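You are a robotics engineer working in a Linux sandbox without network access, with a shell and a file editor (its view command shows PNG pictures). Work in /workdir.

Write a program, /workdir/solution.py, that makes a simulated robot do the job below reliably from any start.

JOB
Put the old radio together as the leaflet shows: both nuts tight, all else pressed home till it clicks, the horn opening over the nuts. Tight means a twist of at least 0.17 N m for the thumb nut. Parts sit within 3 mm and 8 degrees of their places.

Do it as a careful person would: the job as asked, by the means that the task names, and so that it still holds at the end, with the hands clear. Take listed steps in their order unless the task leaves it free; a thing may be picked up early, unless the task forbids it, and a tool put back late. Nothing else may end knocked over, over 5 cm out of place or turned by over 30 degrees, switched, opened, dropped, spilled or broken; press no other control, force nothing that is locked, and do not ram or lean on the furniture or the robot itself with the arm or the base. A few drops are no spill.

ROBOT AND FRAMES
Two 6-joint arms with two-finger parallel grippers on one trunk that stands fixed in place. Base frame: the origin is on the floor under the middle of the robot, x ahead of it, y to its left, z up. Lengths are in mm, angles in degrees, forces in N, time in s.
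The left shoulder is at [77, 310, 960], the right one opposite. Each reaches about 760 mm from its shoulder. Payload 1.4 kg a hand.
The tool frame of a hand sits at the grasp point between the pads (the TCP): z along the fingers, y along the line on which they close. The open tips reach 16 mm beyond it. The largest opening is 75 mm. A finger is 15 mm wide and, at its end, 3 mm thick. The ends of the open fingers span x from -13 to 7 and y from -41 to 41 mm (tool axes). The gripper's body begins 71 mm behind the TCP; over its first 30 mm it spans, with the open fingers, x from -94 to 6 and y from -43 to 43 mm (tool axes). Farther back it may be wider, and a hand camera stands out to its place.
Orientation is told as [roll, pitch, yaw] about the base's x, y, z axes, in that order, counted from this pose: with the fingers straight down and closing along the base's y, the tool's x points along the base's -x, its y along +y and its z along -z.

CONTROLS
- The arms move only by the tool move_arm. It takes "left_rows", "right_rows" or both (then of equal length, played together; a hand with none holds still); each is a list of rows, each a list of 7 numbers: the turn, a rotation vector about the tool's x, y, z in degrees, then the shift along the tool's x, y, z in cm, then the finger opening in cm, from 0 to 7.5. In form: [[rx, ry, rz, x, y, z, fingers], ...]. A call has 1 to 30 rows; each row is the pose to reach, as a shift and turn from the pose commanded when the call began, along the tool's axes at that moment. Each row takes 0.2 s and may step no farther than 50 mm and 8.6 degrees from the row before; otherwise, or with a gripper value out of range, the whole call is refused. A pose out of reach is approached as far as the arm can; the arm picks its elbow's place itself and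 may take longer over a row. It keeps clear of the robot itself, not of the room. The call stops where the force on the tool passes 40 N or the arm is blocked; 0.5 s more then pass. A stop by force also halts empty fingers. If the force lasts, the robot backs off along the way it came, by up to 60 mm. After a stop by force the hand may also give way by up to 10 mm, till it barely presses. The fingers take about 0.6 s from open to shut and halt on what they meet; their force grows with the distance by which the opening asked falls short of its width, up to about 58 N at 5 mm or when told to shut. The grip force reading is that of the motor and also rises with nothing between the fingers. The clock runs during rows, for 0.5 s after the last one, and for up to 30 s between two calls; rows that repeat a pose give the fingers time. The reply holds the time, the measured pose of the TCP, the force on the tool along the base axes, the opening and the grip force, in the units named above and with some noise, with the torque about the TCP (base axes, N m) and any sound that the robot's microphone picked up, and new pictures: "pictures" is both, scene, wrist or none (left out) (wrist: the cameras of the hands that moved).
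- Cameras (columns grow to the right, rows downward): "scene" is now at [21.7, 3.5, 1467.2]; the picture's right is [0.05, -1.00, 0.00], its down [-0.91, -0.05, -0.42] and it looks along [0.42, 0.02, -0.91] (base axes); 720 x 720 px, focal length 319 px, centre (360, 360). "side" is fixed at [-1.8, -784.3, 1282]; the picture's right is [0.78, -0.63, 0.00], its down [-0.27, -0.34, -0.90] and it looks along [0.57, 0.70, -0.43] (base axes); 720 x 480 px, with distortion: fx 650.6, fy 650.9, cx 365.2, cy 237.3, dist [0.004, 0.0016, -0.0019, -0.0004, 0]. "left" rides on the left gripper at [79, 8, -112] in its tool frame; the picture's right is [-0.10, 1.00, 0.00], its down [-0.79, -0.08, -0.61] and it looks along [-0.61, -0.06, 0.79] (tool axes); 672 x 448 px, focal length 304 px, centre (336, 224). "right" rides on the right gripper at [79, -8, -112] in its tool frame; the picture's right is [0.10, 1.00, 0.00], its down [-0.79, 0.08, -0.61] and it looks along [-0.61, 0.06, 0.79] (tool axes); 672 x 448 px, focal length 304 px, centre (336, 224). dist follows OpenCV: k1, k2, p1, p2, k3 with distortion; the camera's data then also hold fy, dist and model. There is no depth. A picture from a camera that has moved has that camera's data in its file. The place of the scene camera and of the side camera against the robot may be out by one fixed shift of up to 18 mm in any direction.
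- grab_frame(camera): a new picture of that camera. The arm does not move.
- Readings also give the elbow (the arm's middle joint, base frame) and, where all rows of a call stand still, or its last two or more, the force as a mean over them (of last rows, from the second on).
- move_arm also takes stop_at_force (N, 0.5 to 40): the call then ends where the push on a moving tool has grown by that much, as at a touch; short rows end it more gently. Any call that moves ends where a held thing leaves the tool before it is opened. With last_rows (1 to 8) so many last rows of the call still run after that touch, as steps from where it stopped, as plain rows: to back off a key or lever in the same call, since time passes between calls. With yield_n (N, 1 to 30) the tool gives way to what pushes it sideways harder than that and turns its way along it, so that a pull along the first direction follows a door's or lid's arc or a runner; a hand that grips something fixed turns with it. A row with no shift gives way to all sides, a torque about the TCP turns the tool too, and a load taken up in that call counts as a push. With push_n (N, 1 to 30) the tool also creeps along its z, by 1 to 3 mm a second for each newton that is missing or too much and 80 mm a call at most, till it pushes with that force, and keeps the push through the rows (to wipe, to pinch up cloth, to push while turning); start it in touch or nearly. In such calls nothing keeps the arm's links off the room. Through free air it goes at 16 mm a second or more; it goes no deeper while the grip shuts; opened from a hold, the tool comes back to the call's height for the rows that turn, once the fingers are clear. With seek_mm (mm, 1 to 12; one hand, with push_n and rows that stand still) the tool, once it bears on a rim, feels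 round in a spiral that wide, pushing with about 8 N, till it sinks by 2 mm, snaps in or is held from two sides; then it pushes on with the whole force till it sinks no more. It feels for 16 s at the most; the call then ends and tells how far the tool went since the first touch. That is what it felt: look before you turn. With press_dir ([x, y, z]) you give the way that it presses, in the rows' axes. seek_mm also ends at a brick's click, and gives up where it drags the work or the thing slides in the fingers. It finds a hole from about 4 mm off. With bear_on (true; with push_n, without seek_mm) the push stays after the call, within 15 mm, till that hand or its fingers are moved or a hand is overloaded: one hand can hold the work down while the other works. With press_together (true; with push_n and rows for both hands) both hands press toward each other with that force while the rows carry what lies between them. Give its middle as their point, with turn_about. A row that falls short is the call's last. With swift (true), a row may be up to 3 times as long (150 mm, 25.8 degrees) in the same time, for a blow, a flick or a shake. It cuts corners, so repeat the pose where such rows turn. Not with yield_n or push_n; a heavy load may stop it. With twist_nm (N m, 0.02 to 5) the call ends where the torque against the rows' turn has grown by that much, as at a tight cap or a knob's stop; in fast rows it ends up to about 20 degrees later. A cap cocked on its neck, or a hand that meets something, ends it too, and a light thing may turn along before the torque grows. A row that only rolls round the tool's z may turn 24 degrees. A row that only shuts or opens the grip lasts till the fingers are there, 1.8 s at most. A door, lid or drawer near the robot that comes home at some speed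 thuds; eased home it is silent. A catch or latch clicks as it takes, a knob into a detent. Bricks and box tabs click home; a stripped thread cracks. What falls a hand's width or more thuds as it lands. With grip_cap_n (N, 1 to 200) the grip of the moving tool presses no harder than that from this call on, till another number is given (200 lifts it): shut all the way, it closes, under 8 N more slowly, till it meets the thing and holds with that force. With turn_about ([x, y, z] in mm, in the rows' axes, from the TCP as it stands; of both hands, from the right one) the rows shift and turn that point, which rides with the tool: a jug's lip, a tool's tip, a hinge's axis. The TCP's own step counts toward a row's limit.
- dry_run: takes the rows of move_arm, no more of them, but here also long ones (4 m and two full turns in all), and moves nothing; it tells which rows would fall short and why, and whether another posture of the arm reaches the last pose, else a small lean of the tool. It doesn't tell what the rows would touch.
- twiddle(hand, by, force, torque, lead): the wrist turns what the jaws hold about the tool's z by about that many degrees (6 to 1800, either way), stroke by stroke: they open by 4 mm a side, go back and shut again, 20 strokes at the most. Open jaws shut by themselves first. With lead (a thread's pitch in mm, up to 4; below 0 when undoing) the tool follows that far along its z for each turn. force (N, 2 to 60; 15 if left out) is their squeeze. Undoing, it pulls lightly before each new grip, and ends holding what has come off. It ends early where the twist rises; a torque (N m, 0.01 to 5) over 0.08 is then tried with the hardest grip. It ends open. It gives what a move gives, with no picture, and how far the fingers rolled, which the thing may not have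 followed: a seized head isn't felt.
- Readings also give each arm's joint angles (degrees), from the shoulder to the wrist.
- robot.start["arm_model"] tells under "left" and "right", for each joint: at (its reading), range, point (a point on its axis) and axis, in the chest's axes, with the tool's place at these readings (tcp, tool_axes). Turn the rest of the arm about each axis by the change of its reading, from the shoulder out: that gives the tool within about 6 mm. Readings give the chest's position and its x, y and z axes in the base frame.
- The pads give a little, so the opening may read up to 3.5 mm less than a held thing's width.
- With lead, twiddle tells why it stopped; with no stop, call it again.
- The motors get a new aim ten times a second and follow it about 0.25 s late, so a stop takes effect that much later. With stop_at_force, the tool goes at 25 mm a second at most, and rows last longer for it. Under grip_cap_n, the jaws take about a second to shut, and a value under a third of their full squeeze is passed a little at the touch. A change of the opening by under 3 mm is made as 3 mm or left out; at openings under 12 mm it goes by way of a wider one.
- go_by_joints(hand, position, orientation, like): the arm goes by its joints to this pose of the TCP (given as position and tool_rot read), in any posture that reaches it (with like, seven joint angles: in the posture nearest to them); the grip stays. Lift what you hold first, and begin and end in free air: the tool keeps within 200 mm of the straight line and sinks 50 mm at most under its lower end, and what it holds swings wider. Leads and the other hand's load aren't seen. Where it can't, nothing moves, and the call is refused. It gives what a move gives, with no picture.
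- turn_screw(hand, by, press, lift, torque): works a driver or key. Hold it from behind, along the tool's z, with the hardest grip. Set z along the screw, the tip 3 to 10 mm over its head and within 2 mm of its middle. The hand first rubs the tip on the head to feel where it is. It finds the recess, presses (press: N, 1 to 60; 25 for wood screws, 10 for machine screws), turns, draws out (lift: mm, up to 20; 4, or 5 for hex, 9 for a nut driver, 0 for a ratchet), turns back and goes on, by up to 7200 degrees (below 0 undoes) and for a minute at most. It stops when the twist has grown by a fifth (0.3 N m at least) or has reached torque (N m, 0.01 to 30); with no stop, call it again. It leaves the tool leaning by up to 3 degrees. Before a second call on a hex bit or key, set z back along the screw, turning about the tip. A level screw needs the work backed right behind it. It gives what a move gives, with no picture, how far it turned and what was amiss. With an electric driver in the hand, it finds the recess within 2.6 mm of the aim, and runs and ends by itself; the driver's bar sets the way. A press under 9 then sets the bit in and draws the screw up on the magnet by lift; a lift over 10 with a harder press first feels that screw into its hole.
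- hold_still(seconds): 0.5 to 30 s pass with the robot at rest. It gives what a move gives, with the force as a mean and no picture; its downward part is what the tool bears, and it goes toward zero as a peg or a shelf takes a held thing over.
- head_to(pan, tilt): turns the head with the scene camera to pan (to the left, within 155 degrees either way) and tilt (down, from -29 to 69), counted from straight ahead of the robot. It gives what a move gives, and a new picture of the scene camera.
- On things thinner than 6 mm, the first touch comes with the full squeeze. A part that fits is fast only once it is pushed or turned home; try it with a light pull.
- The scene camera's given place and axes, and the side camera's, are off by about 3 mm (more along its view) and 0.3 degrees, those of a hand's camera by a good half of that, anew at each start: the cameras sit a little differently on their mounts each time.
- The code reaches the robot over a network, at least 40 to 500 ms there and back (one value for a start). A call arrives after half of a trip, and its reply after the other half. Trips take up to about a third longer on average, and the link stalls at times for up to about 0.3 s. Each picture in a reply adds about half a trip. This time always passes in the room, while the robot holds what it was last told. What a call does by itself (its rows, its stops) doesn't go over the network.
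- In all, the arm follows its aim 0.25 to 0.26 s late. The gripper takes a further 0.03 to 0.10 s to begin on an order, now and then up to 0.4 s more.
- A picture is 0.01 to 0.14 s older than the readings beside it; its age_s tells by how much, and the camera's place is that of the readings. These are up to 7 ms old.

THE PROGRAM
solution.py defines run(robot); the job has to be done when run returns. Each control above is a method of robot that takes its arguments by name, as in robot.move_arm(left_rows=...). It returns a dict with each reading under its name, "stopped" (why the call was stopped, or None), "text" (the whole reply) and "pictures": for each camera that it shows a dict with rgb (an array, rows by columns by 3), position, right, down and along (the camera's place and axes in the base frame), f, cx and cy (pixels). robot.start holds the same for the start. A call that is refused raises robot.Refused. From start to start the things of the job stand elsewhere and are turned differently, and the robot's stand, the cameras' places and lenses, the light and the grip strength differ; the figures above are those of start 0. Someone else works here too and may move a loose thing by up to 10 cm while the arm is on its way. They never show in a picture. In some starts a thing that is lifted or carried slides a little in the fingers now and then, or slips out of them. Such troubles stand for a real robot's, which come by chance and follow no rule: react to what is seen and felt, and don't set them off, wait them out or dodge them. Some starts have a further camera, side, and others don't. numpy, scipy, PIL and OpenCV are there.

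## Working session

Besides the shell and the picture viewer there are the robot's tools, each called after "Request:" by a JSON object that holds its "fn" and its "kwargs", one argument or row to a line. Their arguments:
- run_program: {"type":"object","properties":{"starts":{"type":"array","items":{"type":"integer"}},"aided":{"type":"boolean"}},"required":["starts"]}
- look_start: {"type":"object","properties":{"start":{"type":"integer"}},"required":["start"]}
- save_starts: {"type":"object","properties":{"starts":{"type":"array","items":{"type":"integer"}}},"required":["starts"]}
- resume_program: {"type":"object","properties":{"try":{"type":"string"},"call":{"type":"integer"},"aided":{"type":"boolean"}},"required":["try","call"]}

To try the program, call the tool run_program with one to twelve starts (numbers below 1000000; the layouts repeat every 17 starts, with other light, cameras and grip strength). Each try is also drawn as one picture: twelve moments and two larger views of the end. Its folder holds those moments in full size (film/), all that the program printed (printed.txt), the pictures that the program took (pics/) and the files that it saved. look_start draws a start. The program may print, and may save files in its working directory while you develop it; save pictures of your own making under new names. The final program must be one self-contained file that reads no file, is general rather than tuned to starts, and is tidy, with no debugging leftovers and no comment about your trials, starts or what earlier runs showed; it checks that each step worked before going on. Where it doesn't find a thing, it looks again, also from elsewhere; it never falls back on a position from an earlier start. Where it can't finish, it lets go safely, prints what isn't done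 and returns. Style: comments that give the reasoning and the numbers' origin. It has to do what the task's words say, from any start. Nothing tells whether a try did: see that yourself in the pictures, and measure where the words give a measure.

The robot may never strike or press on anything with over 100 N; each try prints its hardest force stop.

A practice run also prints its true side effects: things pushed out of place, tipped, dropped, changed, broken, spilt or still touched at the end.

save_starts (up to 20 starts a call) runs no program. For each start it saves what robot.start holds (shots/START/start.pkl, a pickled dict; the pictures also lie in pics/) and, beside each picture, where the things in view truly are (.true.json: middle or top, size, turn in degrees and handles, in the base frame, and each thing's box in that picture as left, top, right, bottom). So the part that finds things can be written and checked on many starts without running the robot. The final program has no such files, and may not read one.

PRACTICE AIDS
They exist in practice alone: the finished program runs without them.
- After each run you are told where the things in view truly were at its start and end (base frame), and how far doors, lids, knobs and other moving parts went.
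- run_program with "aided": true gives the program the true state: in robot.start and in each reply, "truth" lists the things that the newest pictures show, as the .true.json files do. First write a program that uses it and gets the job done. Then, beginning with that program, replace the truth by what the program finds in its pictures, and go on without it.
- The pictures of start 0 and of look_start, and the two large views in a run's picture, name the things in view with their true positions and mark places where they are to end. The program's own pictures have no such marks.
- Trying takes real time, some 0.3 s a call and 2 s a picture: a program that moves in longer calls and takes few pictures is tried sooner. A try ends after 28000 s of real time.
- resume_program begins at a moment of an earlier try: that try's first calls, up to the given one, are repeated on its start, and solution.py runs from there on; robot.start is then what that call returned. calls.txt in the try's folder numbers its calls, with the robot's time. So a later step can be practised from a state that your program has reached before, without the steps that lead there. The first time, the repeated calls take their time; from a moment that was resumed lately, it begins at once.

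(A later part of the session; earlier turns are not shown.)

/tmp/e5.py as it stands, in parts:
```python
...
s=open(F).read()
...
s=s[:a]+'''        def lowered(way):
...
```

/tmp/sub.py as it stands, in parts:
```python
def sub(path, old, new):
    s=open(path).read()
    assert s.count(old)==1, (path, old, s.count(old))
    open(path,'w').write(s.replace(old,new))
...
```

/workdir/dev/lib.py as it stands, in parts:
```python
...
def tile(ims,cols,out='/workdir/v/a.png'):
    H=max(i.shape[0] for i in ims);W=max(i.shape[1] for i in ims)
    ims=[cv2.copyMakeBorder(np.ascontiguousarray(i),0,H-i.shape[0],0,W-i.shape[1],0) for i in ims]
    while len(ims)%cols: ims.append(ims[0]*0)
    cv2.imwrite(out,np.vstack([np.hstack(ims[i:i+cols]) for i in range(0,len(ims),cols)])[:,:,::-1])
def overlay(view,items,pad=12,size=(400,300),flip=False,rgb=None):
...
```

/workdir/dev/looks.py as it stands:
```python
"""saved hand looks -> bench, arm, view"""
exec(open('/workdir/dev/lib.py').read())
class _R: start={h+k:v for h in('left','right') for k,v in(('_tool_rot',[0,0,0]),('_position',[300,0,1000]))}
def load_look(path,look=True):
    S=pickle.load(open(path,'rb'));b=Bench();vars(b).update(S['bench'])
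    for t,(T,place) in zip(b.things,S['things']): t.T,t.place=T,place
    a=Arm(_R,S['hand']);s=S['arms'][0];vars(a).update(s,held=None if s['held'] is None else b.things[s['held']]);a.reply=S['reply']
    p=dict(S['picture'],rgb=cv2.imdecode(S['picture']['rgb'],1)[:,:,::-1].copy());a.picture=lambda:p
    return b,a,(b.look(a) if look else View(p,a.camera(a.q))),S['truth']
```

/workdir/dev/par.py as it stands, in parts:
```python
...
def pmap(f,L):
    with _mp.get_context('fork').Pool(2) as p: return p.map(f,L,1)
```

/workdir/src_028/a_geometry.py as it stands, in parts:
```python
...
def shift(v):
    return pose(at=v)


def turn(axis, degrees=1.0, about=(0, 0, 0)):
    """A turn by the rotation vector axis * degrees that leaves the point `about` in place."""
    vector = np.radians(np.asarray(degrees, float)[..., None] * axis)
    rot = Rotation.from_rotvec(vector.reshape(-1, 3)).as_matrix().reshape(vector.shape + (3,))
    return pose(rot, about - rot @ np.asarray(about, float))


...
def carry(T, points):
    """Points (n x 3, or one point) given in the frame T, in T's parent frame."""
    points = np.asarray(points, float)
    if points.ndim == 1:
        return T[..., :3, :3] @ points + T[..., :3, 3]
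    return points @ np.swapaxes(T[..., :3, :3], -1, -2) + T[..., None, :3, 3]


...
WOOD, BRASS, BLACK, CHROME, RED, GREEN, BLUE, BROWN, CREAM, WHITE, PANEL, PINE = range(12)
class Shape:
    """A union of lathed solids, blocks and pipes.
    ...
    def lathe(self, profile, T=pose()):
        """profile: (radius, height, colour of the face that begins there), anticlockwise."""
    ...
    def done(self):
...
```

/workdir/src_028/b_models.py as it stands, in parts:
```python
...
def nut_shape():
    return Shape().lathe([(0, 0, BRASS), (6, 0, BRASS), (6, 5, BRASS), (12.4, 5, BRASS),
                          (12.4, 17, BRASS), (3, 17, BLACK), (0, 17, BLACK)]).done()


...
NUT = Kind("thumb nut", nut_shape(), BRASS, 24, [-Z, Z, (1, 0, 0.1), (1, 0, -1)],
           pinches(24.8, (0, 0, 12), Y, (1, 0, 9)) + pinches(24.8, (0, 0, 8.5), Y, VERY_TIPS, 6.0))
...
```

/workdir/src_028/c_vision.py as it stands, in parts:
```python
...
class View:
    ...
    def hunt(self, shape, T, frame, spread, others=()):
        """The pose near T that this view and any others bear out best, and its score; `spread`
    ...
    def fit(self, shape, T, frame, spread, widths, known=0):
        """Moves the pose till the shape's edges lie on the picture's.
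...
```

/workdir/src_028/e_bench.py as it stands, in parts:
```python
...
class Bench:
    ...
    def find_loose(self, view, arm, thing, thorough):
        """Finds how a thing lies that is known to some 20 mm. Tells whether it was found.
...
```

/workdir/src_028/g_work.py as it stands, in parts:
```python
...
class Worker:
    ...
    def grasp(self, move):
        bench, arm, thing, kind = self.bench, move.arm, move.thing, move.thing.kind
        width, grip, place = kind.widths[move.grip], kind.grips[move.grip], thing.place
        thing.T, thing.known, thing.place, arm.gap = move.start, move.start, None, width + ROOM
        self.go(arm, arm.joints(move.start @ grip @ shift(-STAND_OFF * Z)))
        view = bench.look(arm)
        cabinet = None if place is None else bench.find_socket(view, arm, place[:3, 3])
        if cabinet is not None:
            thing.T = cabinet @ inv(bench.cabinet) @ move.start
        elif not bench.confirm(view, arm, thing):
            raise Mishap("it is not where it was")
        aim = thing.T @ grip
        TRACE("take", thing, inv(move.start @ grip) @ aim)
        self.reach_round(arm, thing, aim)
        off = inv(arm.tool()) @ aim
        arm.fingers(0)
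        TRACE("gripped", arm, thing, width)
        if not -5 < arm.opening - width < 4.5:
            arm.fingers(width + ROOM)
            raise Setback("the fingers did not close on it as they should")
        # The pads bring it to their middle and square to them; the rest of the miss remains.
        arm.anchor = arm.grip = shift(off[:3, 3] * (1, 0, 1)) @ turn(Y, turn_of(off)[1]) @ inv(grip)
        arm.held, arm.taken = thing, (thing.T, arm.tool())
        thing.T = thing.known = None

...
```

```bash
cd /workdir; cat > /tmp/c2.py <<'E'
exec(open('/workdir/dev/looks.py').read())
ims=[]
L=[load_look(f'runs/028_start79/looks/{c:04d}.pkl') for c in (480,482)]
for r in (7,7.5,8,8.5):
  for h in (4,5,6):
    sh=Shape().lathe([(0, 0, BLACK),(3,0,BRASS), (r, 0, BRASS), (r, h, BRASS), (12.4, h, BRASS),(12.4, 17, BRASS), (3, 17, BLACK), (0, 17, BLACK)]).done()
    out=[]
    for b,a,v,tr in L:
        T=shift((440,-37,760.8))@turn(X,180)
        T,sc=v.hunt(sh,T,shift(carry(T,sh.middle)),(.3,.3,1,3,3,.5))
        T,f,_=v.fit(sh,T,shift(carry(T,sh.middle)),(.3,.3,1,1,1,1),(1.5,1,1,.8))
        out+=[round(sc,1),round(f,2)]
        if r==8 and h==5: ims.append(overlay(v,[(sh,T)],flip=True,size=(400,400)))
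    print(r,h,out)
tile(ims,2,'/tmp/a.png')
E
python /tmp/c2.py
```

```text
7 4 [np.float64(73.0), np.float64(0.8), np.float64(71.0), np.float64(0.74)]
7 5 [np.float64(74.7), np.float64(0.79), np.float64(76.4), np.float64(0.74)]
7 6 [np.float64(70.9), np.float64(0.78), np.float64(72.9), np.float64(0.72)]
7.5 4 [np.float64(74.9), np.float64(0.9), np.float64(73.2), np.float64(0.81)]
7.5 5 [np.float64(75.6), np.float64(0.9), np.float64(78.7), np.float64(0.85)]
7.5 6 [np.float64(72.9), np.float64(0.81), np.float64(74.3), np.float64(0.76)]
8 4 [np.float64(77.5), np.float64(0.85), np.float64(76.3), np.float64(0.84)]
8 5 [np.float64(77.0), np.float64(0.91), np.float64(80.2), np.float64(0.89)]
8 6 [np.float64(74.8), np.float64(0.84), np.float64(74.5), np.float64(0.79)]
8.5 4 [np.float64(74.8), np.float64(0.83), np.float64(74.0), np.float64(0.79)]
8.5 5 [np.float64(76.3), np.float64(0.9), np.float64(77.1), np.float64(0.82)]
8.5 6 [np.float64(73.7), np.float64(0.84), np.float64(72.5), np.float64(0.74)]
```

View /tmp/a.png

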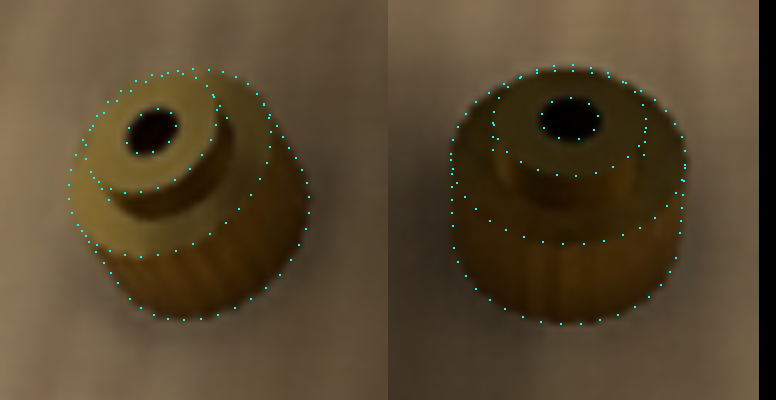

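```bash
cd /workdir; cat dev/t30.py; cat dev/sub.py; python - <<'E'
exec(open('/workdir/dev/sub.py').read())
sub(B,'''    return Shape().lathe([(0, 0, BRASS), (6, 0, BRASS), (6, 5, BRASS), (12.4, 5, BRASS),
                          (12.4, 17, BRASS), (3, 17, BLACK), (0, 17, BLACK)]).done()''','''    return Shape().lathe([(0, 0, BLACK), (3, 0, BRASS), (8, 0, BRASS), (8, 5, BRASS), (12.4, 5, BRASS),
                          (12.4, 17, BRASS), (3, 17, BLACK), (0, 17, BLACK)]).done()''')
E
python - <<'E'
exec(open('/workdir/dev/lib.py').read())
for r in NUT.rests: print(r[:3,2], r[2,3])
E
grep -l "thumb nut" runs/02[4-8]*/log.txt | wc -l; ls runs/02[4-8]*/looks | wc -l
```

```text
"""re-runs confirm / find_loose on saved looks"""
import os;os.environ['OMP_NUM_THREADS']='1';os.environ['OPENBLAS_NUM_THREADS']='1'
exec(open('/workdir/dev/looks.py').read());from par import pmap
import re
mode=sys.argv[1];jobs=[]
for d in sorted(glob.glob(os.environ.get('RUNS','runs/01[68]_*'))):
    L=open(d+'/log.txt').read().split('\n');step=None
    for i,l in enumerate(L):
        w=l.split()
        if len(w)>2 and w[1]=='STEP': step=int(w[2])
        if len(w)>2 and w[1]=='look' and ' loose ' in L[i+1]:
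            p=[x for x in L[:i] if 'STOPPED' not in x][-1].split()
            if p[1]=='PLAN' and mode=='confirm': jobs.append((d,' '.join(p[2:p.index('grip')-1]),step,int(w[2]),L[i+1].split()[3]))
            if p[1]!='PLAN' and mode=='loose': jobs.append((d,PARTS[step].name,step,int(w[2]),''))
def one(j):
    d,name,step,look,f0=j
    b,a,v,truth=load_look('%s/looks/%04d.pkl'%(d,look))
    ts=[t for t in b.things if t.kind.name==name and t.T is not None]
    if not ts: return
    t=min(ts,key=lambda t:np.linalg.norm(t.middle-carry(a.tool(),55*Z))) if mode=='confirm' else b.things[step]
    if t.T is None: return
    R=[];globals()['TRACE']=lambda *x:R.append(x)
    T0=t.T;t0=time.time()
    if mode=='confirm':
        ok=b.confirm(v,a,t);txt=' '.join('%.2f'%r[4] for r in R)
    else:
        for o in b.neighbours(t,45): b.find_loose(v,a,o,False)
        R.clear();ok=b.find_loose(v,a,t,True);txt='n%d '%len(R)+' '.join('%s%.2f/%d'%('*'*(r[3] is t.T),r[4],r[5]*r[6]) for r in R if r[3] is t.T or r is R[0])
    m=t.middle;tr=[x for x in truth or [] if name.split()[-1] in x['name']]
    tr=min(tr,key=lambda x:np.linalg.norm(x['centre']-m)) if tr else None
    im=overlay(R[0][1],[(t.kind.shape,t.T)],size=(230,180),flip=True).copy();cv2.putText(im,'%s %d %s'%(d[5:8]+d[14:],look,ok),(2,12),0,.45,(255,255,0))
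    return '%s %4d %-12s %s %s | %s | move %s %4.1f deg z %s | %s %.1fs'%(d[5:8]+d[14:],look,name,f0,'ok' if ok else 'NO',txt,m-carry(T0,t.kind.shape.middle),angle(t.T[:3,2],T0[:3,2]),np.round(t.T[2,2],2),(m-tr['centre'],tr['tilt']) if tr else '',time.time()-t0),im,(not ok or angle(t.T[:3,2],T0[:3,2])>(2.5 if mode=='confirm' else 8) or (mode=='confirm' and np.linalg.norm(m-carry(T0,t.kind.shape.middle))>6))
np.set_printoptions(precision=1)
if os.environ.get("ONLY"): jobs=[j for j in jobs if re.search(os.environ["ONLY"],"%s %s"%j[:2])]
R=[r for r in pmap(one,jobs) if r]
print(len(R))
for r in R:
    if r[2] or len(sys.argv)>2: print(r[0])
tile([r[1] for r in R if r[2]][:36],6)
def sub(path, old, new):
    s=open(path).read()
    assert s.count(old)==1, (path, old, s.count(old))
    open(path,'w').write(s.replace(old,new))
A,B,C,D,E,F,G,ZD=['/workdir/src/'+n+'.py' for n in 'a_geometry b_models c_vision d_arm e_bench f_plan g_work z_debug'.split()]
[0. 0. 1.] 7.49999250082567e-06
[ 0.  0. -1.] 17.000049409005147
[1.   0.04 0.  ] 12.389680732494146
[0.75 0.03 0.66] 5.672739098275175
20
3796
```

```bash
cd /workdir; cat > dev/t51.py <<'E'
"""upright against inverted for nuts and knobs on all saved inspection looks"""
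import os;os.environ['OMP_NUM_THREADS']='1';os.environ['OPENBLAS_NUM_THREADS']='1'
exec(open('/workdir/dev/looks.py').read());from par import pmap
import re
jobs=[]
for d in sorted(glob.glob(os.environ.get('RUNS','runs/02[4-8]_*'))):
    if not os.path.exists(d+'/log.txt'): continue
    L=open(d+'/log.txt').read().split('\n');step=None
    for i,l in enumerate(L):
        w=l.split()
        if len(w)>2 and w[1]=='STEP': step=int(w[2])
        if len(w)>2 and w[1]=='look' and ' loose ' in L[i+1] and step in eval(os.environ.get('STEPS','(1,2)')):
            p=[x for x in L[:i] if 'STOPPED' not in x][-1].split()
            if p[1]!='PLAN' and os.path.exists('%s/looks/%04d.pkl'%(d,int(w[2]))): jobs.append((d,step,int(w[2])))
def one(j):
    d,step,look=j
    b,a,v,truth=load_look('%s/looks/%04d.pkl'%(d,look))
    t=b.things[step]
    if t.T is None: return
    log=open(d+'/log.txt').read().split('look %d\n'%look)[0].split('STEP')[-1]
    fell='slipped' in log or 'did not close' in log
    if fell: t.lost=t.middle
    R=[];globals()['TRACE']=lambda *x:R.append(x)
    ok=b.find_loose(v,a,t,True)
    S=[(max(r[5],0)*(.3+r[4])*r[6],r[4],r[3][2,2]) for r in R if r[0]=='loose']
    up=max([s for s in S if s[2]>.9],default=(0,0,0));dn=max([s for s in S if s[2]<-.9],default=(0,0,0));ot=max([s for s in S if abs(s[2])<=.9],default=(0,0,0))
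    im=overlay(R[0][1],[(t.kind.shape,t.T)],size=(200,170),flip=True).copy();cv2.putText(im,'%s %d %s'%(d[5:8]+d[14:],look,ok),(2,12),0,.45,(255,255,0))
    return '%s %4d %d %s fell=%d z %5.2f up %3d %.2f down %3d %.2f other %3d %.2f'%(d[5:8]+d[14:],look,step,'ok' if ok else 'NO',fell,t.T[2,2],*up[:2],*dn[:2],*ot[:2]),im,fell or t.T[2,2]<.9 or not ok or dn[0]>.75*up[0]
R=[r for r in pmap(one,jobs) if r]
print(len(R))
for r in R:
    if r[2]: print(r[0])
tile([r[1] for r in R if r[2]][:48],8)
E
time python dev/t51.py
```

```text
Traceback (most recent call last):
  File "/workdir/dev/t51.py", line 11, in <module>
    if len(w)>2 and w[1]=='STEP': step=int(w[2])
                                       ~~~^^^^^^
ValueError: invalid literal for int() with base 10: 'ghost'

real	0m3.853s
user	0m3.553s
sys	0m0.186s
```

View /workdir/v/a.png

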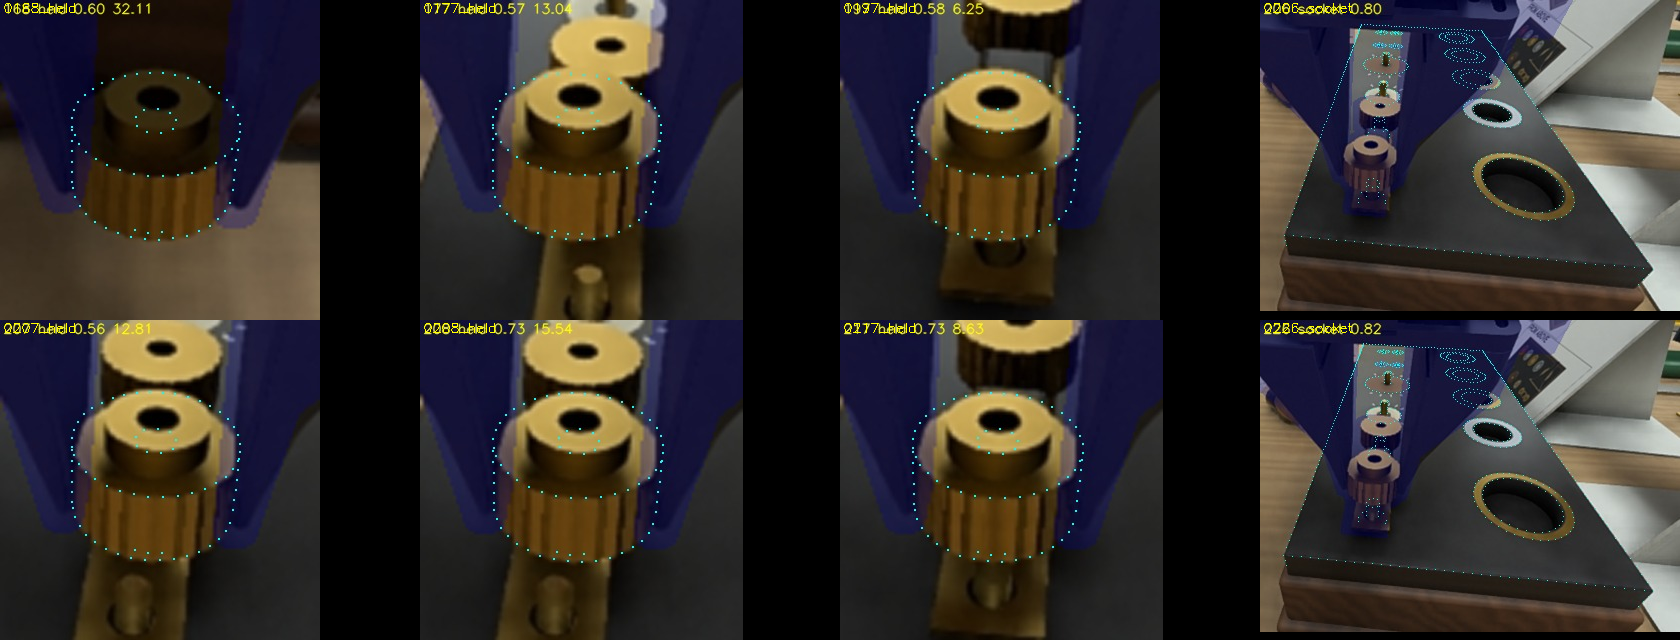

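```bash
cd /workdir; sed -i "s/w\[1\]=='STEP': step=int(w\[2\])/w[1]=='STEP': step=int(w[2]) if w[2].isdigit() else None/" dev/t51.py; time python dev/t51.py
```

```text
81
02652   71 1 ok fell=1 z  1.00 up 121 0.95 down  80 0.67 other  60 0.58
02652   81 1 ok fell=1 z  1.00 up  86 0.95 down  67 0.67 other  56 0.60
02653  104 1 NO fell=0 z  1.00 up   0 0.14 down   0 0.15 other   0 0.29
02653  106 1 NO fell=0 z  1.00 up   0 0.27 down   0 0.20 other   0 0.41
02653  122 1 NO fell=0 z  1.00 up   0 0.00 down   0 0.00 other   0 0.23
02653  124 1 NO fell=0 z  1.00 up   0 0.00 down   0 0.40 other   0 0.43
02653  131 1 NO fell=0 z -0.00 up   0 0.13 down   0 0.14 other   3 0.25
02653  133 1 NO fell=0 z -0.00 up   0 0.13 down   0 0.17 other   4 0.24
02654  218 2 NO fell=0 z  1.00 up   0 0.00 down   0 0.00 other   0 0.00
02654  220 2 NO fell=0 z  1.00 up   0 0.00 down   0 0.00 other   0 0.00
02654  224 2 NO fell=0 z -0.00 up   6 0.22 down   0 0.26 other   5 0.41
02662  397 2 NO fell=1 z  0.00 up   4 0.00 down   4 0.00 other   4 0.00
02662  399 2 NO fell=1 z  0.00 up   0 0.01 down   0 0.08 other   0 0.39
02662  425 2 NO fell=1 z  1.00 up   0 0.00 down   0 0.00 other   0 0.00
02662  427 2 NO fell=1 z  1.00 up   0 0.00 down   2 0.00 other   3 0.00
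02662  435 2 NO fell=1 z  0.79 up   0 0.30 down   0 0.43 other   0 0.63
02662  437 2 NO fell=1 z  0.79 up   0 0.00 down   0 0.00 other   0 0.00
02662  461 2 NO fell=1 z  1.00 up   0 0.19 down   0 0.13 other   0 0.44
02662  463 2 NO fell=1 z  1.00 up   0 0.21 down   0 0.12 other   0 0.43
02754    8 2 NO fell=0 z  1.00 up   0 0.00 down   0 0.00 other   0 0.00
02754   10 2 NO fell=0 z  1.00 up   0 0.00 down   0 0.00 other   0 0.00
02870  272 2 NO fell=0 z  1.00 up   0 0.00 down   0 0.00 other   0 0.13
02870  274 2 NO fell=0 z  1.00 up   0 0.12 down   0 0.11 other   0 0.27
02879  480 2 ok fell=1 z -1.00 up  70 0.84 down  86 0.91 other  40 0.51
02879  588 2 ok fell=1 z -1.00 up  71 0.79 down  77 0.84 other  43 0.58
02879  654 2 ok fell=1 z  0.66 up  67 0.56 down  49 0.43 other 109 0.96
real	0m59.487s
user	1m48.350s
sys	0m1.898s
```

View /workdir/v/a.png

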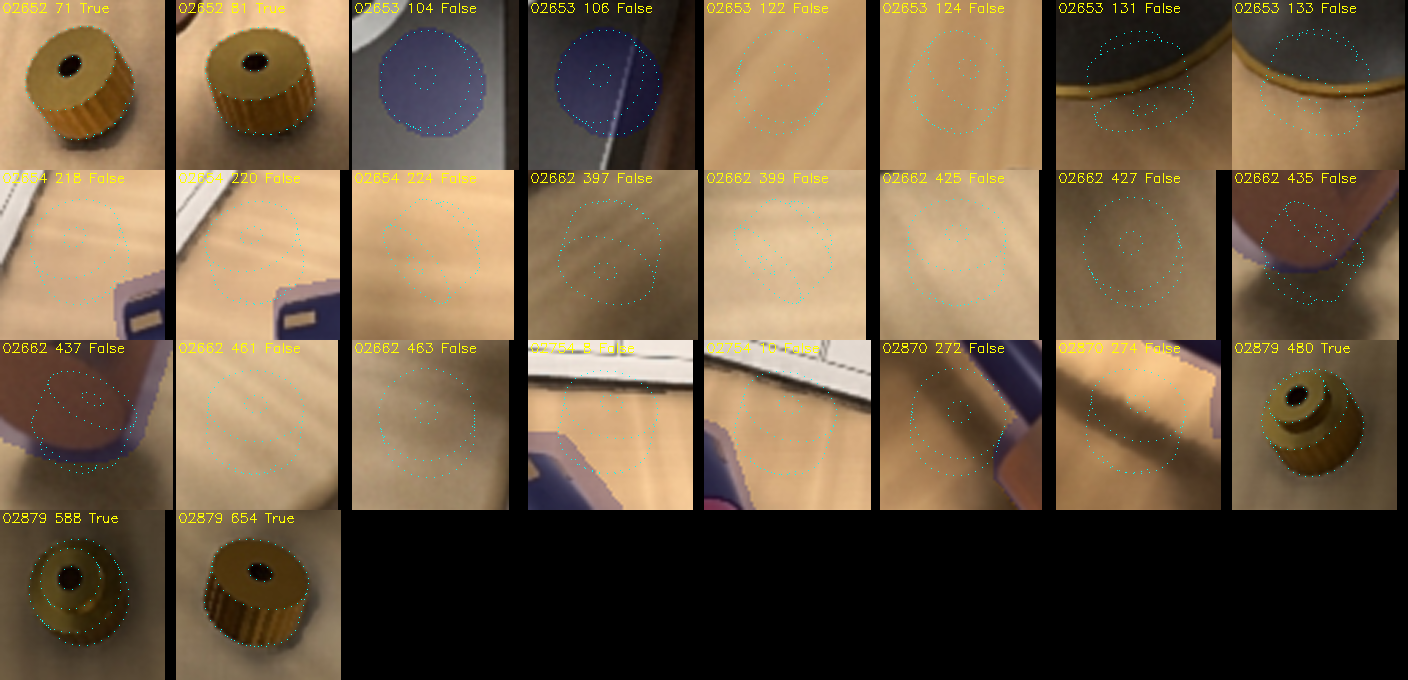

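```bash
cd /workdir; cat dev/x7.py; cat dev/x11.py; cat dev/x6.py; grep -n "STATE" runs/028_start79/log.txt; sed -n '/def save_state/,$p' src/z_debug.py | head -60; sed -n 474,482p runs/028_start79/calls.txt | cut -c1-150
```

```text
def run(robot):
    w = Worker(Spy(robot))
    load_state(w, "/workdir/runs/016_start3/state_done1.pkl")
    for a in w.arms:
        a.aim = a.command = a.q
    b, thing = w.bench, w.bench.things[1]
    move = w.planner.turning_move(thing, 0)
    arm = move.arm
    place, grip, width = inv(b.cabinet) @ move.end, NUT.grips[move.grip], NUT.widths[move.grip]
    arm.gap = 33
    cabinet = b.find_socket(b.look(arm), arm, place[:3, 3])
    nut = shift(0.5 * Z) @ cabinet @ place
    tools = w.stroke(arm, thing, nut, grip)
    arm.straight(shift(14 * Z) @ tools[0], tools[0], speed=0.4)
    arm.fingers(0, grip_cap_n=200)
    path = arm.joints(tools)
    for at in range(2, len(path), 2):
        arm.follow(path[[at, at, at]], free=False)
        r = arm.reply
        truth = ""
        if at % 4 == 0:
            w.robot.grab_frame(camera=arm.name)
            truth = _truth_off(w, thing)
        say(at, "hand %.1f" % -turn_of(arm.tool() @ inv(tools[0]))[2], "T", r["right_wrist_torque"], "lag", np.round(arm.command - arm.q, 2).tolist(), "gap", arm.opening, r["right_grasp_force"], arm.heard, truth, [k for k in r if "mean" in k])
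        if arm.heard or arm.torque[2] > 2:
            break
    arm.fingers(33)


def run(robot):
    w = Worker(Spy(robot))
    load_state(w, "/workdir/runs/026_start54/state_ready.pkl")
    for n in (1, 2):
        say("STEP", n)
        w.locate(w.bench.things[n], False)
        say("RESULT", n, w.bench.things[n].T[:3, 3], w.bench.things[n].mistakes)
    # a thing that is nowhere: goes through every fallback
    ghost = Thing(NUT)
    w.bench.things.append(ghost)
    say("STEP ghost")
    try:
        w.locate(ghost, False)
        say("RESULT ghost", ghost.T[:3, 3], ghost.mistakes)
    except Setback as e:
        say("SETBACK", e, ghost.mistakes)




def run(robot):
    w = Worker(Spy(robot))
    w.get_ready()
    keep_state(w, "ready")
    for n, thing in enumerate(w.bench.things[:12]):
        say("STEP", n, thing.kind.name)
        ok = w.mount(thing)
        say("RESULT", n, ok)
        if not ok or time.time() - _T0[0] > 4500:
            break
    w.stand_down()
    w.survey()
52: 128.2 STATE ready call 32
121: 188.8 STATE lined0 call 49
133: 214.6 STATE done0 call 58
178: 271.2 STATE lined1 call 73
267: 497.1 STATE done1 call 132
555:1448.6 STATE lined2 call 492
865:1693.4 STATE lined2 call 599
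953:1876.5 STATE done2 call 642
1031:1955.1 STATE lined2 call 665
1086:2078.4 STATE done2 call 692
1241:2501.6 STATE lined3 call 841
1258:2544.6 STATE done3 call 855
1324:2581.6 STATE lined4 call 872
1340:2618.6 STATE done4 call 885
1427:2682.6 STATE lined5 call 907
1507:2780.3 STATE done5 call 936
1619:2854.3 STATE lined6 call 966
1637:2897.4 STATE done6 call 981
1711:2987.0 STATE lined7 call 1012
1728:3033.6 STATE done7 call 1026
1837:3137.9 STATE lined8 call 1057
1854:3194.5 STATE done8 call 1071
1937:3288.3 STATE lined9 call 1099
1953:3339.3 STATE done9 call 1112
2013:3396.6 STATE lined10 call 1129
2029:3451.9 STATE done10 call 1142
2162:3623.1 STATE lined11 call 1185
2186:3700.4 STATE done11 call 1202
474 845.6 s grab_frame
475 848.0 s move_arm
476 849.2 s move_arm
477 853.4 s move_arm
478 853.5 s grab_frame
479 859.2 s move_arm
480 859.2 s grab_frame
481 863.0 s move_arm
482 863.1 s grab_frame
```

```bash
cd /workdir; cat src/d_arm.py
```

```text
# ---------------------------------------------------------------------------------------------
# The arms. Joints: swing, shoulder, elbow, wrist pitch, wrist yaw, roll. The lengths and
# ranges are those of robot.start["arm_model"].
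# ---------------------------------------------------------------------------------------------

UPPER_ARM, FOREARM, WRIST, HAND = 264.0, np.array([245.0, 0, 60]), 74.0, np.array([44, 0, 166.3])
FINGERS_DOWN = np.diag([-1.0, 1, -1, 1])
STRETCHED = np.degrees(np.arctan2(FOREARM[2], FOREARM[0]))
# Besides the ranges: the elbow grows sluggish within 12 degrees of straight, and near a wrist
# yaw of 90 the pitch and the roll fall into one line.
JOINTS_LOW = np.array([-100, -86, STRETCHED + 12, -88, -78, -118])
JOINTS_HIGH = np.array([100, 116, 170, 88, 78, 118])
# How far each joint's friction lets the command stand off before it follows, in degrees.
JOINT_PLAY = np.array([0.05, 0.18, 0.18, 0.2, 0.24, 0.18])
# The joints as springs, in N m per degree: the turn of the command that a measured push takes.
STIFFNESS = np.radians([290, 290, 280, 10.5, 10.5, 10.5])


class Setback(Exception):
    """A step went wrong in a way that another try may mend."""


class Mishap(Setback):
    """A setback that comes by chance, and so says little against the way that was tried."""


def about(axis, degrees):
    """turn() for one of the three axes, quick on large stacks."""
    i, j = (axis + 1) % 3, (axis + 2) % 3
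    T = np.zeros(np.shape(degrees) + (4, 4))
    T[..., axis, axis] = T[..., 3, 3] = 1
    T[..., i, i] = T[..., j, j] = np.cos(np.radians(degrees))
    T[..., j, i] = np.sin(np.radians(degrees))
    T[..., i, j] = -T[..., j, i]
    return T


def finger_section(z):
    """A finger is a wedge: its extent along the tool's x, and its thickness, at this z."""
    return -1 - 0.85 * (16 - z), 7.0, np.interp(z, [-49, -18, 16], [25, 6, 3])


def hand_balls():
    """Balls that fill the shut hand and its camera: x, y, z in the tool's frame, the radius,
    and the share of the opening by which each moves along y."""
    balls = []
    for z in (14.5, 11, 7, 2, -4, -11, -18, -27, -38, -50, -62):
        back, front, thick = finger_section(z)
        r = thick / 2
        for x in spaced(back + r, front - r, max(4, (16 - z) / 3)):
            balls += [(x, side * r, z, r, side / 2) for side in (-1, 1)]
    balls += [(-88, side * 12, -64, 12, side / 2) for side in (-1, 1)]
    balls += [(x, y, -83, 19, 0) for x, y in grid((-76, -54, -32, -10), (-25, 0, 25))]
    balls += [(x, y, z, 9, 0) for x, y, z in grid((-87, 1), (-36, 36), (-72, -94))]
    balls += [(-44, 0, -120, 38, 0), (-44, 0, -166, 50, 0), (10, 0, -130, 14, 0),
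              (35, 0, -128, 14, 0), (60, 0, -125, 16, 0), (85, 0, -120, 29, 0)]
    return np.array(balls, float)


HAND_BALLS = hand_balls()


def hand_at(gap):
    return HAND_BALLS[:, :3] + np.multiply.outer(gap, np.outer(HAND_BALLS[:, 4], Y))


def hand_hulls(gap):
    """Convex pieces, in the tool's frame, of what the hand hides from its own camera."""
    def section(z, side):
        back, front, thick = finger_section(z)
        return grid((back, front), side * (gap / 2 + np.array([0, thick])), [z])

    return [grid((-94, 8), (-45, 45), (-66, -110))] + [
        np.vstack([section(z, side) for z in zs])
        for side in (-1, 1) for zs in ((16, -18), (-18, -49, -71))]


class Arm:
    """One arm. Joint angles are as the motors read them; tool poses are the calibrated ones."""

    def __init__(self, robot, name):
        self.robot, self.name, self.side = robot, name, 1 if name == "left" else -1
        self.base = np.array([60, 300 * self.side, 960.0])
        self.parked = np.array([55 * self.side, 0, 90, 80, 0, 0.0])
        self.reply, self.gap = robot.start, 75.0
        # The joint angles last aimed at, and the command that was given for them.
        self.aim = self.command = self.q
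        # Where the camera is meant to sit, from the task's figures.
        s = self.side
        axes = np.array([[-0.098 * s, 0.9952, 0], [-0.7868, -0.0773 * s, -0.6124],
                         [-0.6094, -0.0603 * s, 0.7906]]).T
        self.mount = rigid(pose(axes, (79, 7.7 * s, -112.3)))
        # Calibrated: joint offsets (6), the base's shift, the camera's shift and its turn.
        self.errors = np.zeros(15)
        # The table's colour in this camera; the thing in the hand, its pose in the tool as it was
        # taken or has slid to, and that pose as last seen.
        self.wood = self.held = self.anchor = self.grip = None
        # The poses of part and tool when it was taken, and the sounds since they were last asked.
        self.taken, self.heard = None, ""

    def links(self, q, errors=None):
        """The frames of the elbow, the wrist's pitch joint and the tool."""
        errors = self.errors if errors is None else errors
        q = np.moveaxis(q + errors[:6], -1, 0)
        elbow = (shift(self.base + errors[6:9]) @ about(2, q[0]) @ shift(20 * X) @ about(1, q[1])
                 @ shift(UPPER_ARM * Z) @ about(1, q[2] - 90))
        wrist = elbow @ shift(FOREARM) @ about(1, q[3] - 90)
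        return elbow, wrist, (wrist @ shift(-WRIST * Z) @ about(0, q[4]) @ FINGERS_DOWN
                              @ about(2, q[5]) @ shift(HAND))

    def tool(self, q=None, errors=None):
        return self.links(self.q if q is None else q, errors)[2]

    def camera(self, q, errors=None):
        errors = self.errors if errors is None else errors
        return self.tool(q, errors) @ shift(errors[9:12]) @ self.mount @ turn(errors[12:])

    def joints(self, T, errors=None):
        """The joint angles for tool poses; the elbow comes out near 0 for those out of reach."""
        errors = self.errors if errors is None else errors
        centre, x, z = carry(T, -HAND) - self.base - errors[6:9], T[..., :3, 0], T[..., :3, 2]
        swung = np.arctan2(centre[..., 1], centre[..., 0])
        out = np.stack([np.cos(swung), np.sin(swung), 0 * swung], -1)
        left = np.cross(Z, out)
        yaw = (z * left).sum(-1)
        along = unit(z - left * yaw[..., None])
        ahead = (along * out).sum(-1)
        r, h = (centre * out).sum(-1) - 20 - WRIST * ahead, centre[..., 2] - WRIST * along[..., 2]
        fore = np.linalg.norm(FOREARM)
        cos = (r * r + h * h - UPPER_ARM ** 2 - fore ** 2) / (2 * UPPER_ARM * fore)
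        bend = np.arccos(np.clip(cos, -1, 1))
        shoulder = np.arctan2(r, h) - np.arctan2(fore * np.sin(bend), UPPER_ARM + fore * np.cos(bend))
        elbow = bend + np.radians(STRETCHED)
        pitch = np.arctan2(-along[..., 2], ahead) - shoulder - elbow + np.pi / 2
        x0 = np.cross(left, along)
        roll = np.arctan2((x * np.cross(z, x0)).sum(-1), (x * x0).sum(-1))
        return np.degrees(np.stack([swung, shoulder, elbow * (cos < 1), pitch,
                                    np.arcsin(np.clip(yaw, -1, 1)), roll], -1)) - errors[:6]

    def slack(self, q):
        """Degrees left to the nearest end of a range, as the joint reads and as it stands."""
        off = self.errors[:6]
        return np.minimum(q + np.minimum(off, 0) - JOINTS_LOW,
                          JOINTS_HIGH - q - np.maximum(off, 0)).min(-1)

    def balls(self, q, gap, loaded=False):
        """Centres and radii of balls round hand, wrist, forearm and, if loaded, the held part."""
        elbow, wrist, tool = self.links(q)
        groups = [(carry(tool, hand_at(gap)), HAND_BALLS[:, 3]),
                  (carry(wrist, [(0, 0, 0), (45, 0, -30), (50, 0, -74)]), [55, 38, 38]),
                  (carry(elbow, [(110, 0, 60), (175, 0, 60)]), [48, 48])]
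        if loaded:
            points = carry(self.grip, self.held.kind.shape.sparse)
            groups.append((carry(tool, points), np.ones(len(points))))
        return np.concatenate([g[0] for g in groups], -2), np.concatenate([g[1] for g in groups])

    @property
    def q(self):
        """The joints' readings, by way of the tool's pose, which is given more finely."""
        rot = Rotation.from_euler("xyz", self.reply[self.name + "_tool_rot"], degrees=True)
        read = pose(rot.as_matrix(), self.reply[self.name + "_position"]) @ FINGERS_DOWN
        return self.joints(read, np.zeros(15))

    @property
    def opening(self):
        return self.reply[self.name + "_finger_gap"]

    @property
    def force(self):
        return np.array(self.reply[self.name + "_ft_force"])

    @property
    def torque(self):
        return np.array(self.reply[self.name + "_wrist_torque"])

    @property
    def away(self):
        return np.abs(self.q - self.parked).max() < 3

    @property
    def part(self):
        """The held part's pose."""
        return self.tool() @ self.grip

    @property
    def loaded(self):
        """No grip is narrower than 11 mm, and the pads give by 3.5 mm at most."""
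        return self.held is not None and self.opening > 6

    def mind_load(self):
        if self.held and not self.loaded:
            raise Mishap("it slipped out of the fingers")

    def play(self, commands, gaps=None, **options):
        """Gives the joints these commands, a row each. Tells whether the call ran through."""
        read = self.tool(np.vstack([self.command, commands]), np.zeros(15))
        moves = inv(read[0]) @ read[1:]
        gaps = np.clip(np.broadcast_to(self.gap if gaps is None else gaps, len(moves)), 0, 75)
        rows = np.c_[turn_of(moves), moves[:, :3, 3] / 10, gaps / 10]
        try:
            self.reply = self.robot.move_arm(**{self.name + "_rows": rows.tolist()}, **options)
        except self.robot.Refused as refusal:
            self.aim = self.q
            raise Setback(f"a move was refused ({refusal})")
        self.gap, self.command = gaps[-1], commands[-1]
        self.heard += str(self.reply.get("heard", ""))
        # A stop, or a row out of reach, makes the measured pose the commanded one.
        if self.reply["stopped"] or "is now the measured" in self.reply["text"]:
            self.aim = self.command = self.q
        return not self.reply["stopped"]

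    def led(self, path):
        """The commands that take the joints along a path: each leads its joint by its play."""
        lead, leads = np.clip(self.command - self.aim, -JOINT_PLAY, JOINT_PLAY), []
        for step in np.diff(np.vstack([self.aim, path]), axis=0):
            lead = np.clip(lead + 6 * step, -JOINT_PLAY, JOINT_PLAY)
            leads.append(lead)
        return path + leads

    def follow(self, path, free=True, **options):
        """Goes through these joint angles, a row each; `free` if it ends touching nothing."""
        # After a push the command may be more than a row away from where the joints stand.
        rows = int(self.effort(np.array([self.command, path[0]]))[0]) + 1
        path = np.vstack([np.linspace(self.command, path[0], rows + 1)[1:], path[1:]])
        for first in range(0, len(path), 30):
            some = path[first:first + 30]
            commands, self.aim = self.led(some), some[-1]
            if not self.play(commands, **options):
                return False
        if free:
            self.allow_for_sag()
        return True

    def allow_for_sag(self):
        """In free air, what is still missing is sag. Booking the command as if it had been meant
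        for where the arm has got to makes up for that from here on."""
        self.aim, self.command = self.q, self.command + self.q - self.aim

    def effort(self, path):
        """Each step in rows. One may take 50 mm and 8.6 degrees, less some room for the lead."""
        tools = self.tool(path)
        return np.max([np.linalg.norm(np.diff(tools[:, :3, 3], axis=0), axis=1) / 44,
                       np.linalg.norm(turn_of(inv(tools[:-1]) @ tools[1:]), axis=1) / 7.2,
                       np.abs(np.diff(path, axis=0)).max(1) / 8], 0)

    def paced(self, path, speed):
        """Rows along a closely sampled path that ease in and out, at a share of the top speed."""
        done = np.r_[0, np.cumsum(self.effort(path) / speed + 1e-9)]
        steps = np.r_[0.5, np.ones(max(0, int(np.ceil(done[-1] - 1.3)))), 0.6, 0.2, 0]
        marks = np.cumsum(steps) / steps.sum() * done[-1]
        return np.array([np.interp(marks, done, column) for column in path.T]).T

    def travel(self, path, speed=1.0, **options):
        return self.follow(self.paced(np.vstack([self.command, path]), speed), **options)

    def reaching(self, tools):
        """The joint angles for a row of tool poses that starts nearby."""
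        path = self.joints(tools)
        # The soft ends of the ranges lie some degrees inside the real ones.
        if self.slack(path).min() < min(-3, self.slack(self.q) - 1):
            raise Setback("the way is out of reach")
        return path

    def straight(self, *poses, speed=0.3, **options):
        ends = (self.tool(),) + poses
        tools = np.concatenate([line(A, B, 4, 2) for A, B in zip(ends, poses)])
        return self.travel(self.reaching(tools), speed, **options)

    def wound(self, q, force, point=(0, 0, 0)):
        """The command that pushes with this force (N, a vector) while the joints stand at q.

        A plain move downward would fold the soft wrist and shove the part sideways. So each joint
        is wound up by just the torque that the force, through `point` of the tool, asks of it.
        """
        tools = self.tool(q[..., None, :] + np.vstack([np.zeros(6), 0.01 * np.eye(6)]))
        work = (carry(tools, point) * force[..., None, :]).sum(-1) / 1000
        return q + (work[..., 1:] - work[..., :1]) / np.radians(0.01) / STIFFNESS

    @property
    def thrust(self):
        """The way to push: down, or toward the horn's plug, as the horn would swivel otherwise."""
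        return unit(self.part[:3, 3] - self.tool()[:3, 3]) if self.held.kind is HORN else -Z

    def bear(self, T, force):
        """Aims the held part at the pose T nearby and pushes it down."""
        self.aim = self.joints(T @ inv(self.grip))
        wound = np.clip(self.wound(self.aim, force * self.thrust, self.grip[:3, 3]),
                        JOINTS_LOW - (0, 0, 8, 0, 0, 0), JOINTS_HIGH)
        return self.play(self.paced(np.linspace(self.command, wound, 10), 0.5))

    @property
    def strained(self):
        """The tool's pose under a push: the gears give by 7 % of the lag, which no reading shows."""
        return self.tool(self.q - 0.07 * (self.command - self.q))

    def couple(self, force):
        """The torque on the held part beyond that of this push. Readings are good to 0.15 N m."""
        lever = (self.part[:3, 3] - self.tool()[:3, 3]) / 1000
        torque = self.torque + np.cross(lever, force * self.thrust)
        return torque - np.clip(torque, -0.15, 0.15)

    def fingers(self, gap, **options):
        self.play(np.tile(self.command, (2, 1)), gap, **options)

    def picture(self):
        return self.robot.grab_frame(camera=self.name)["pictures"][self.name]
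```

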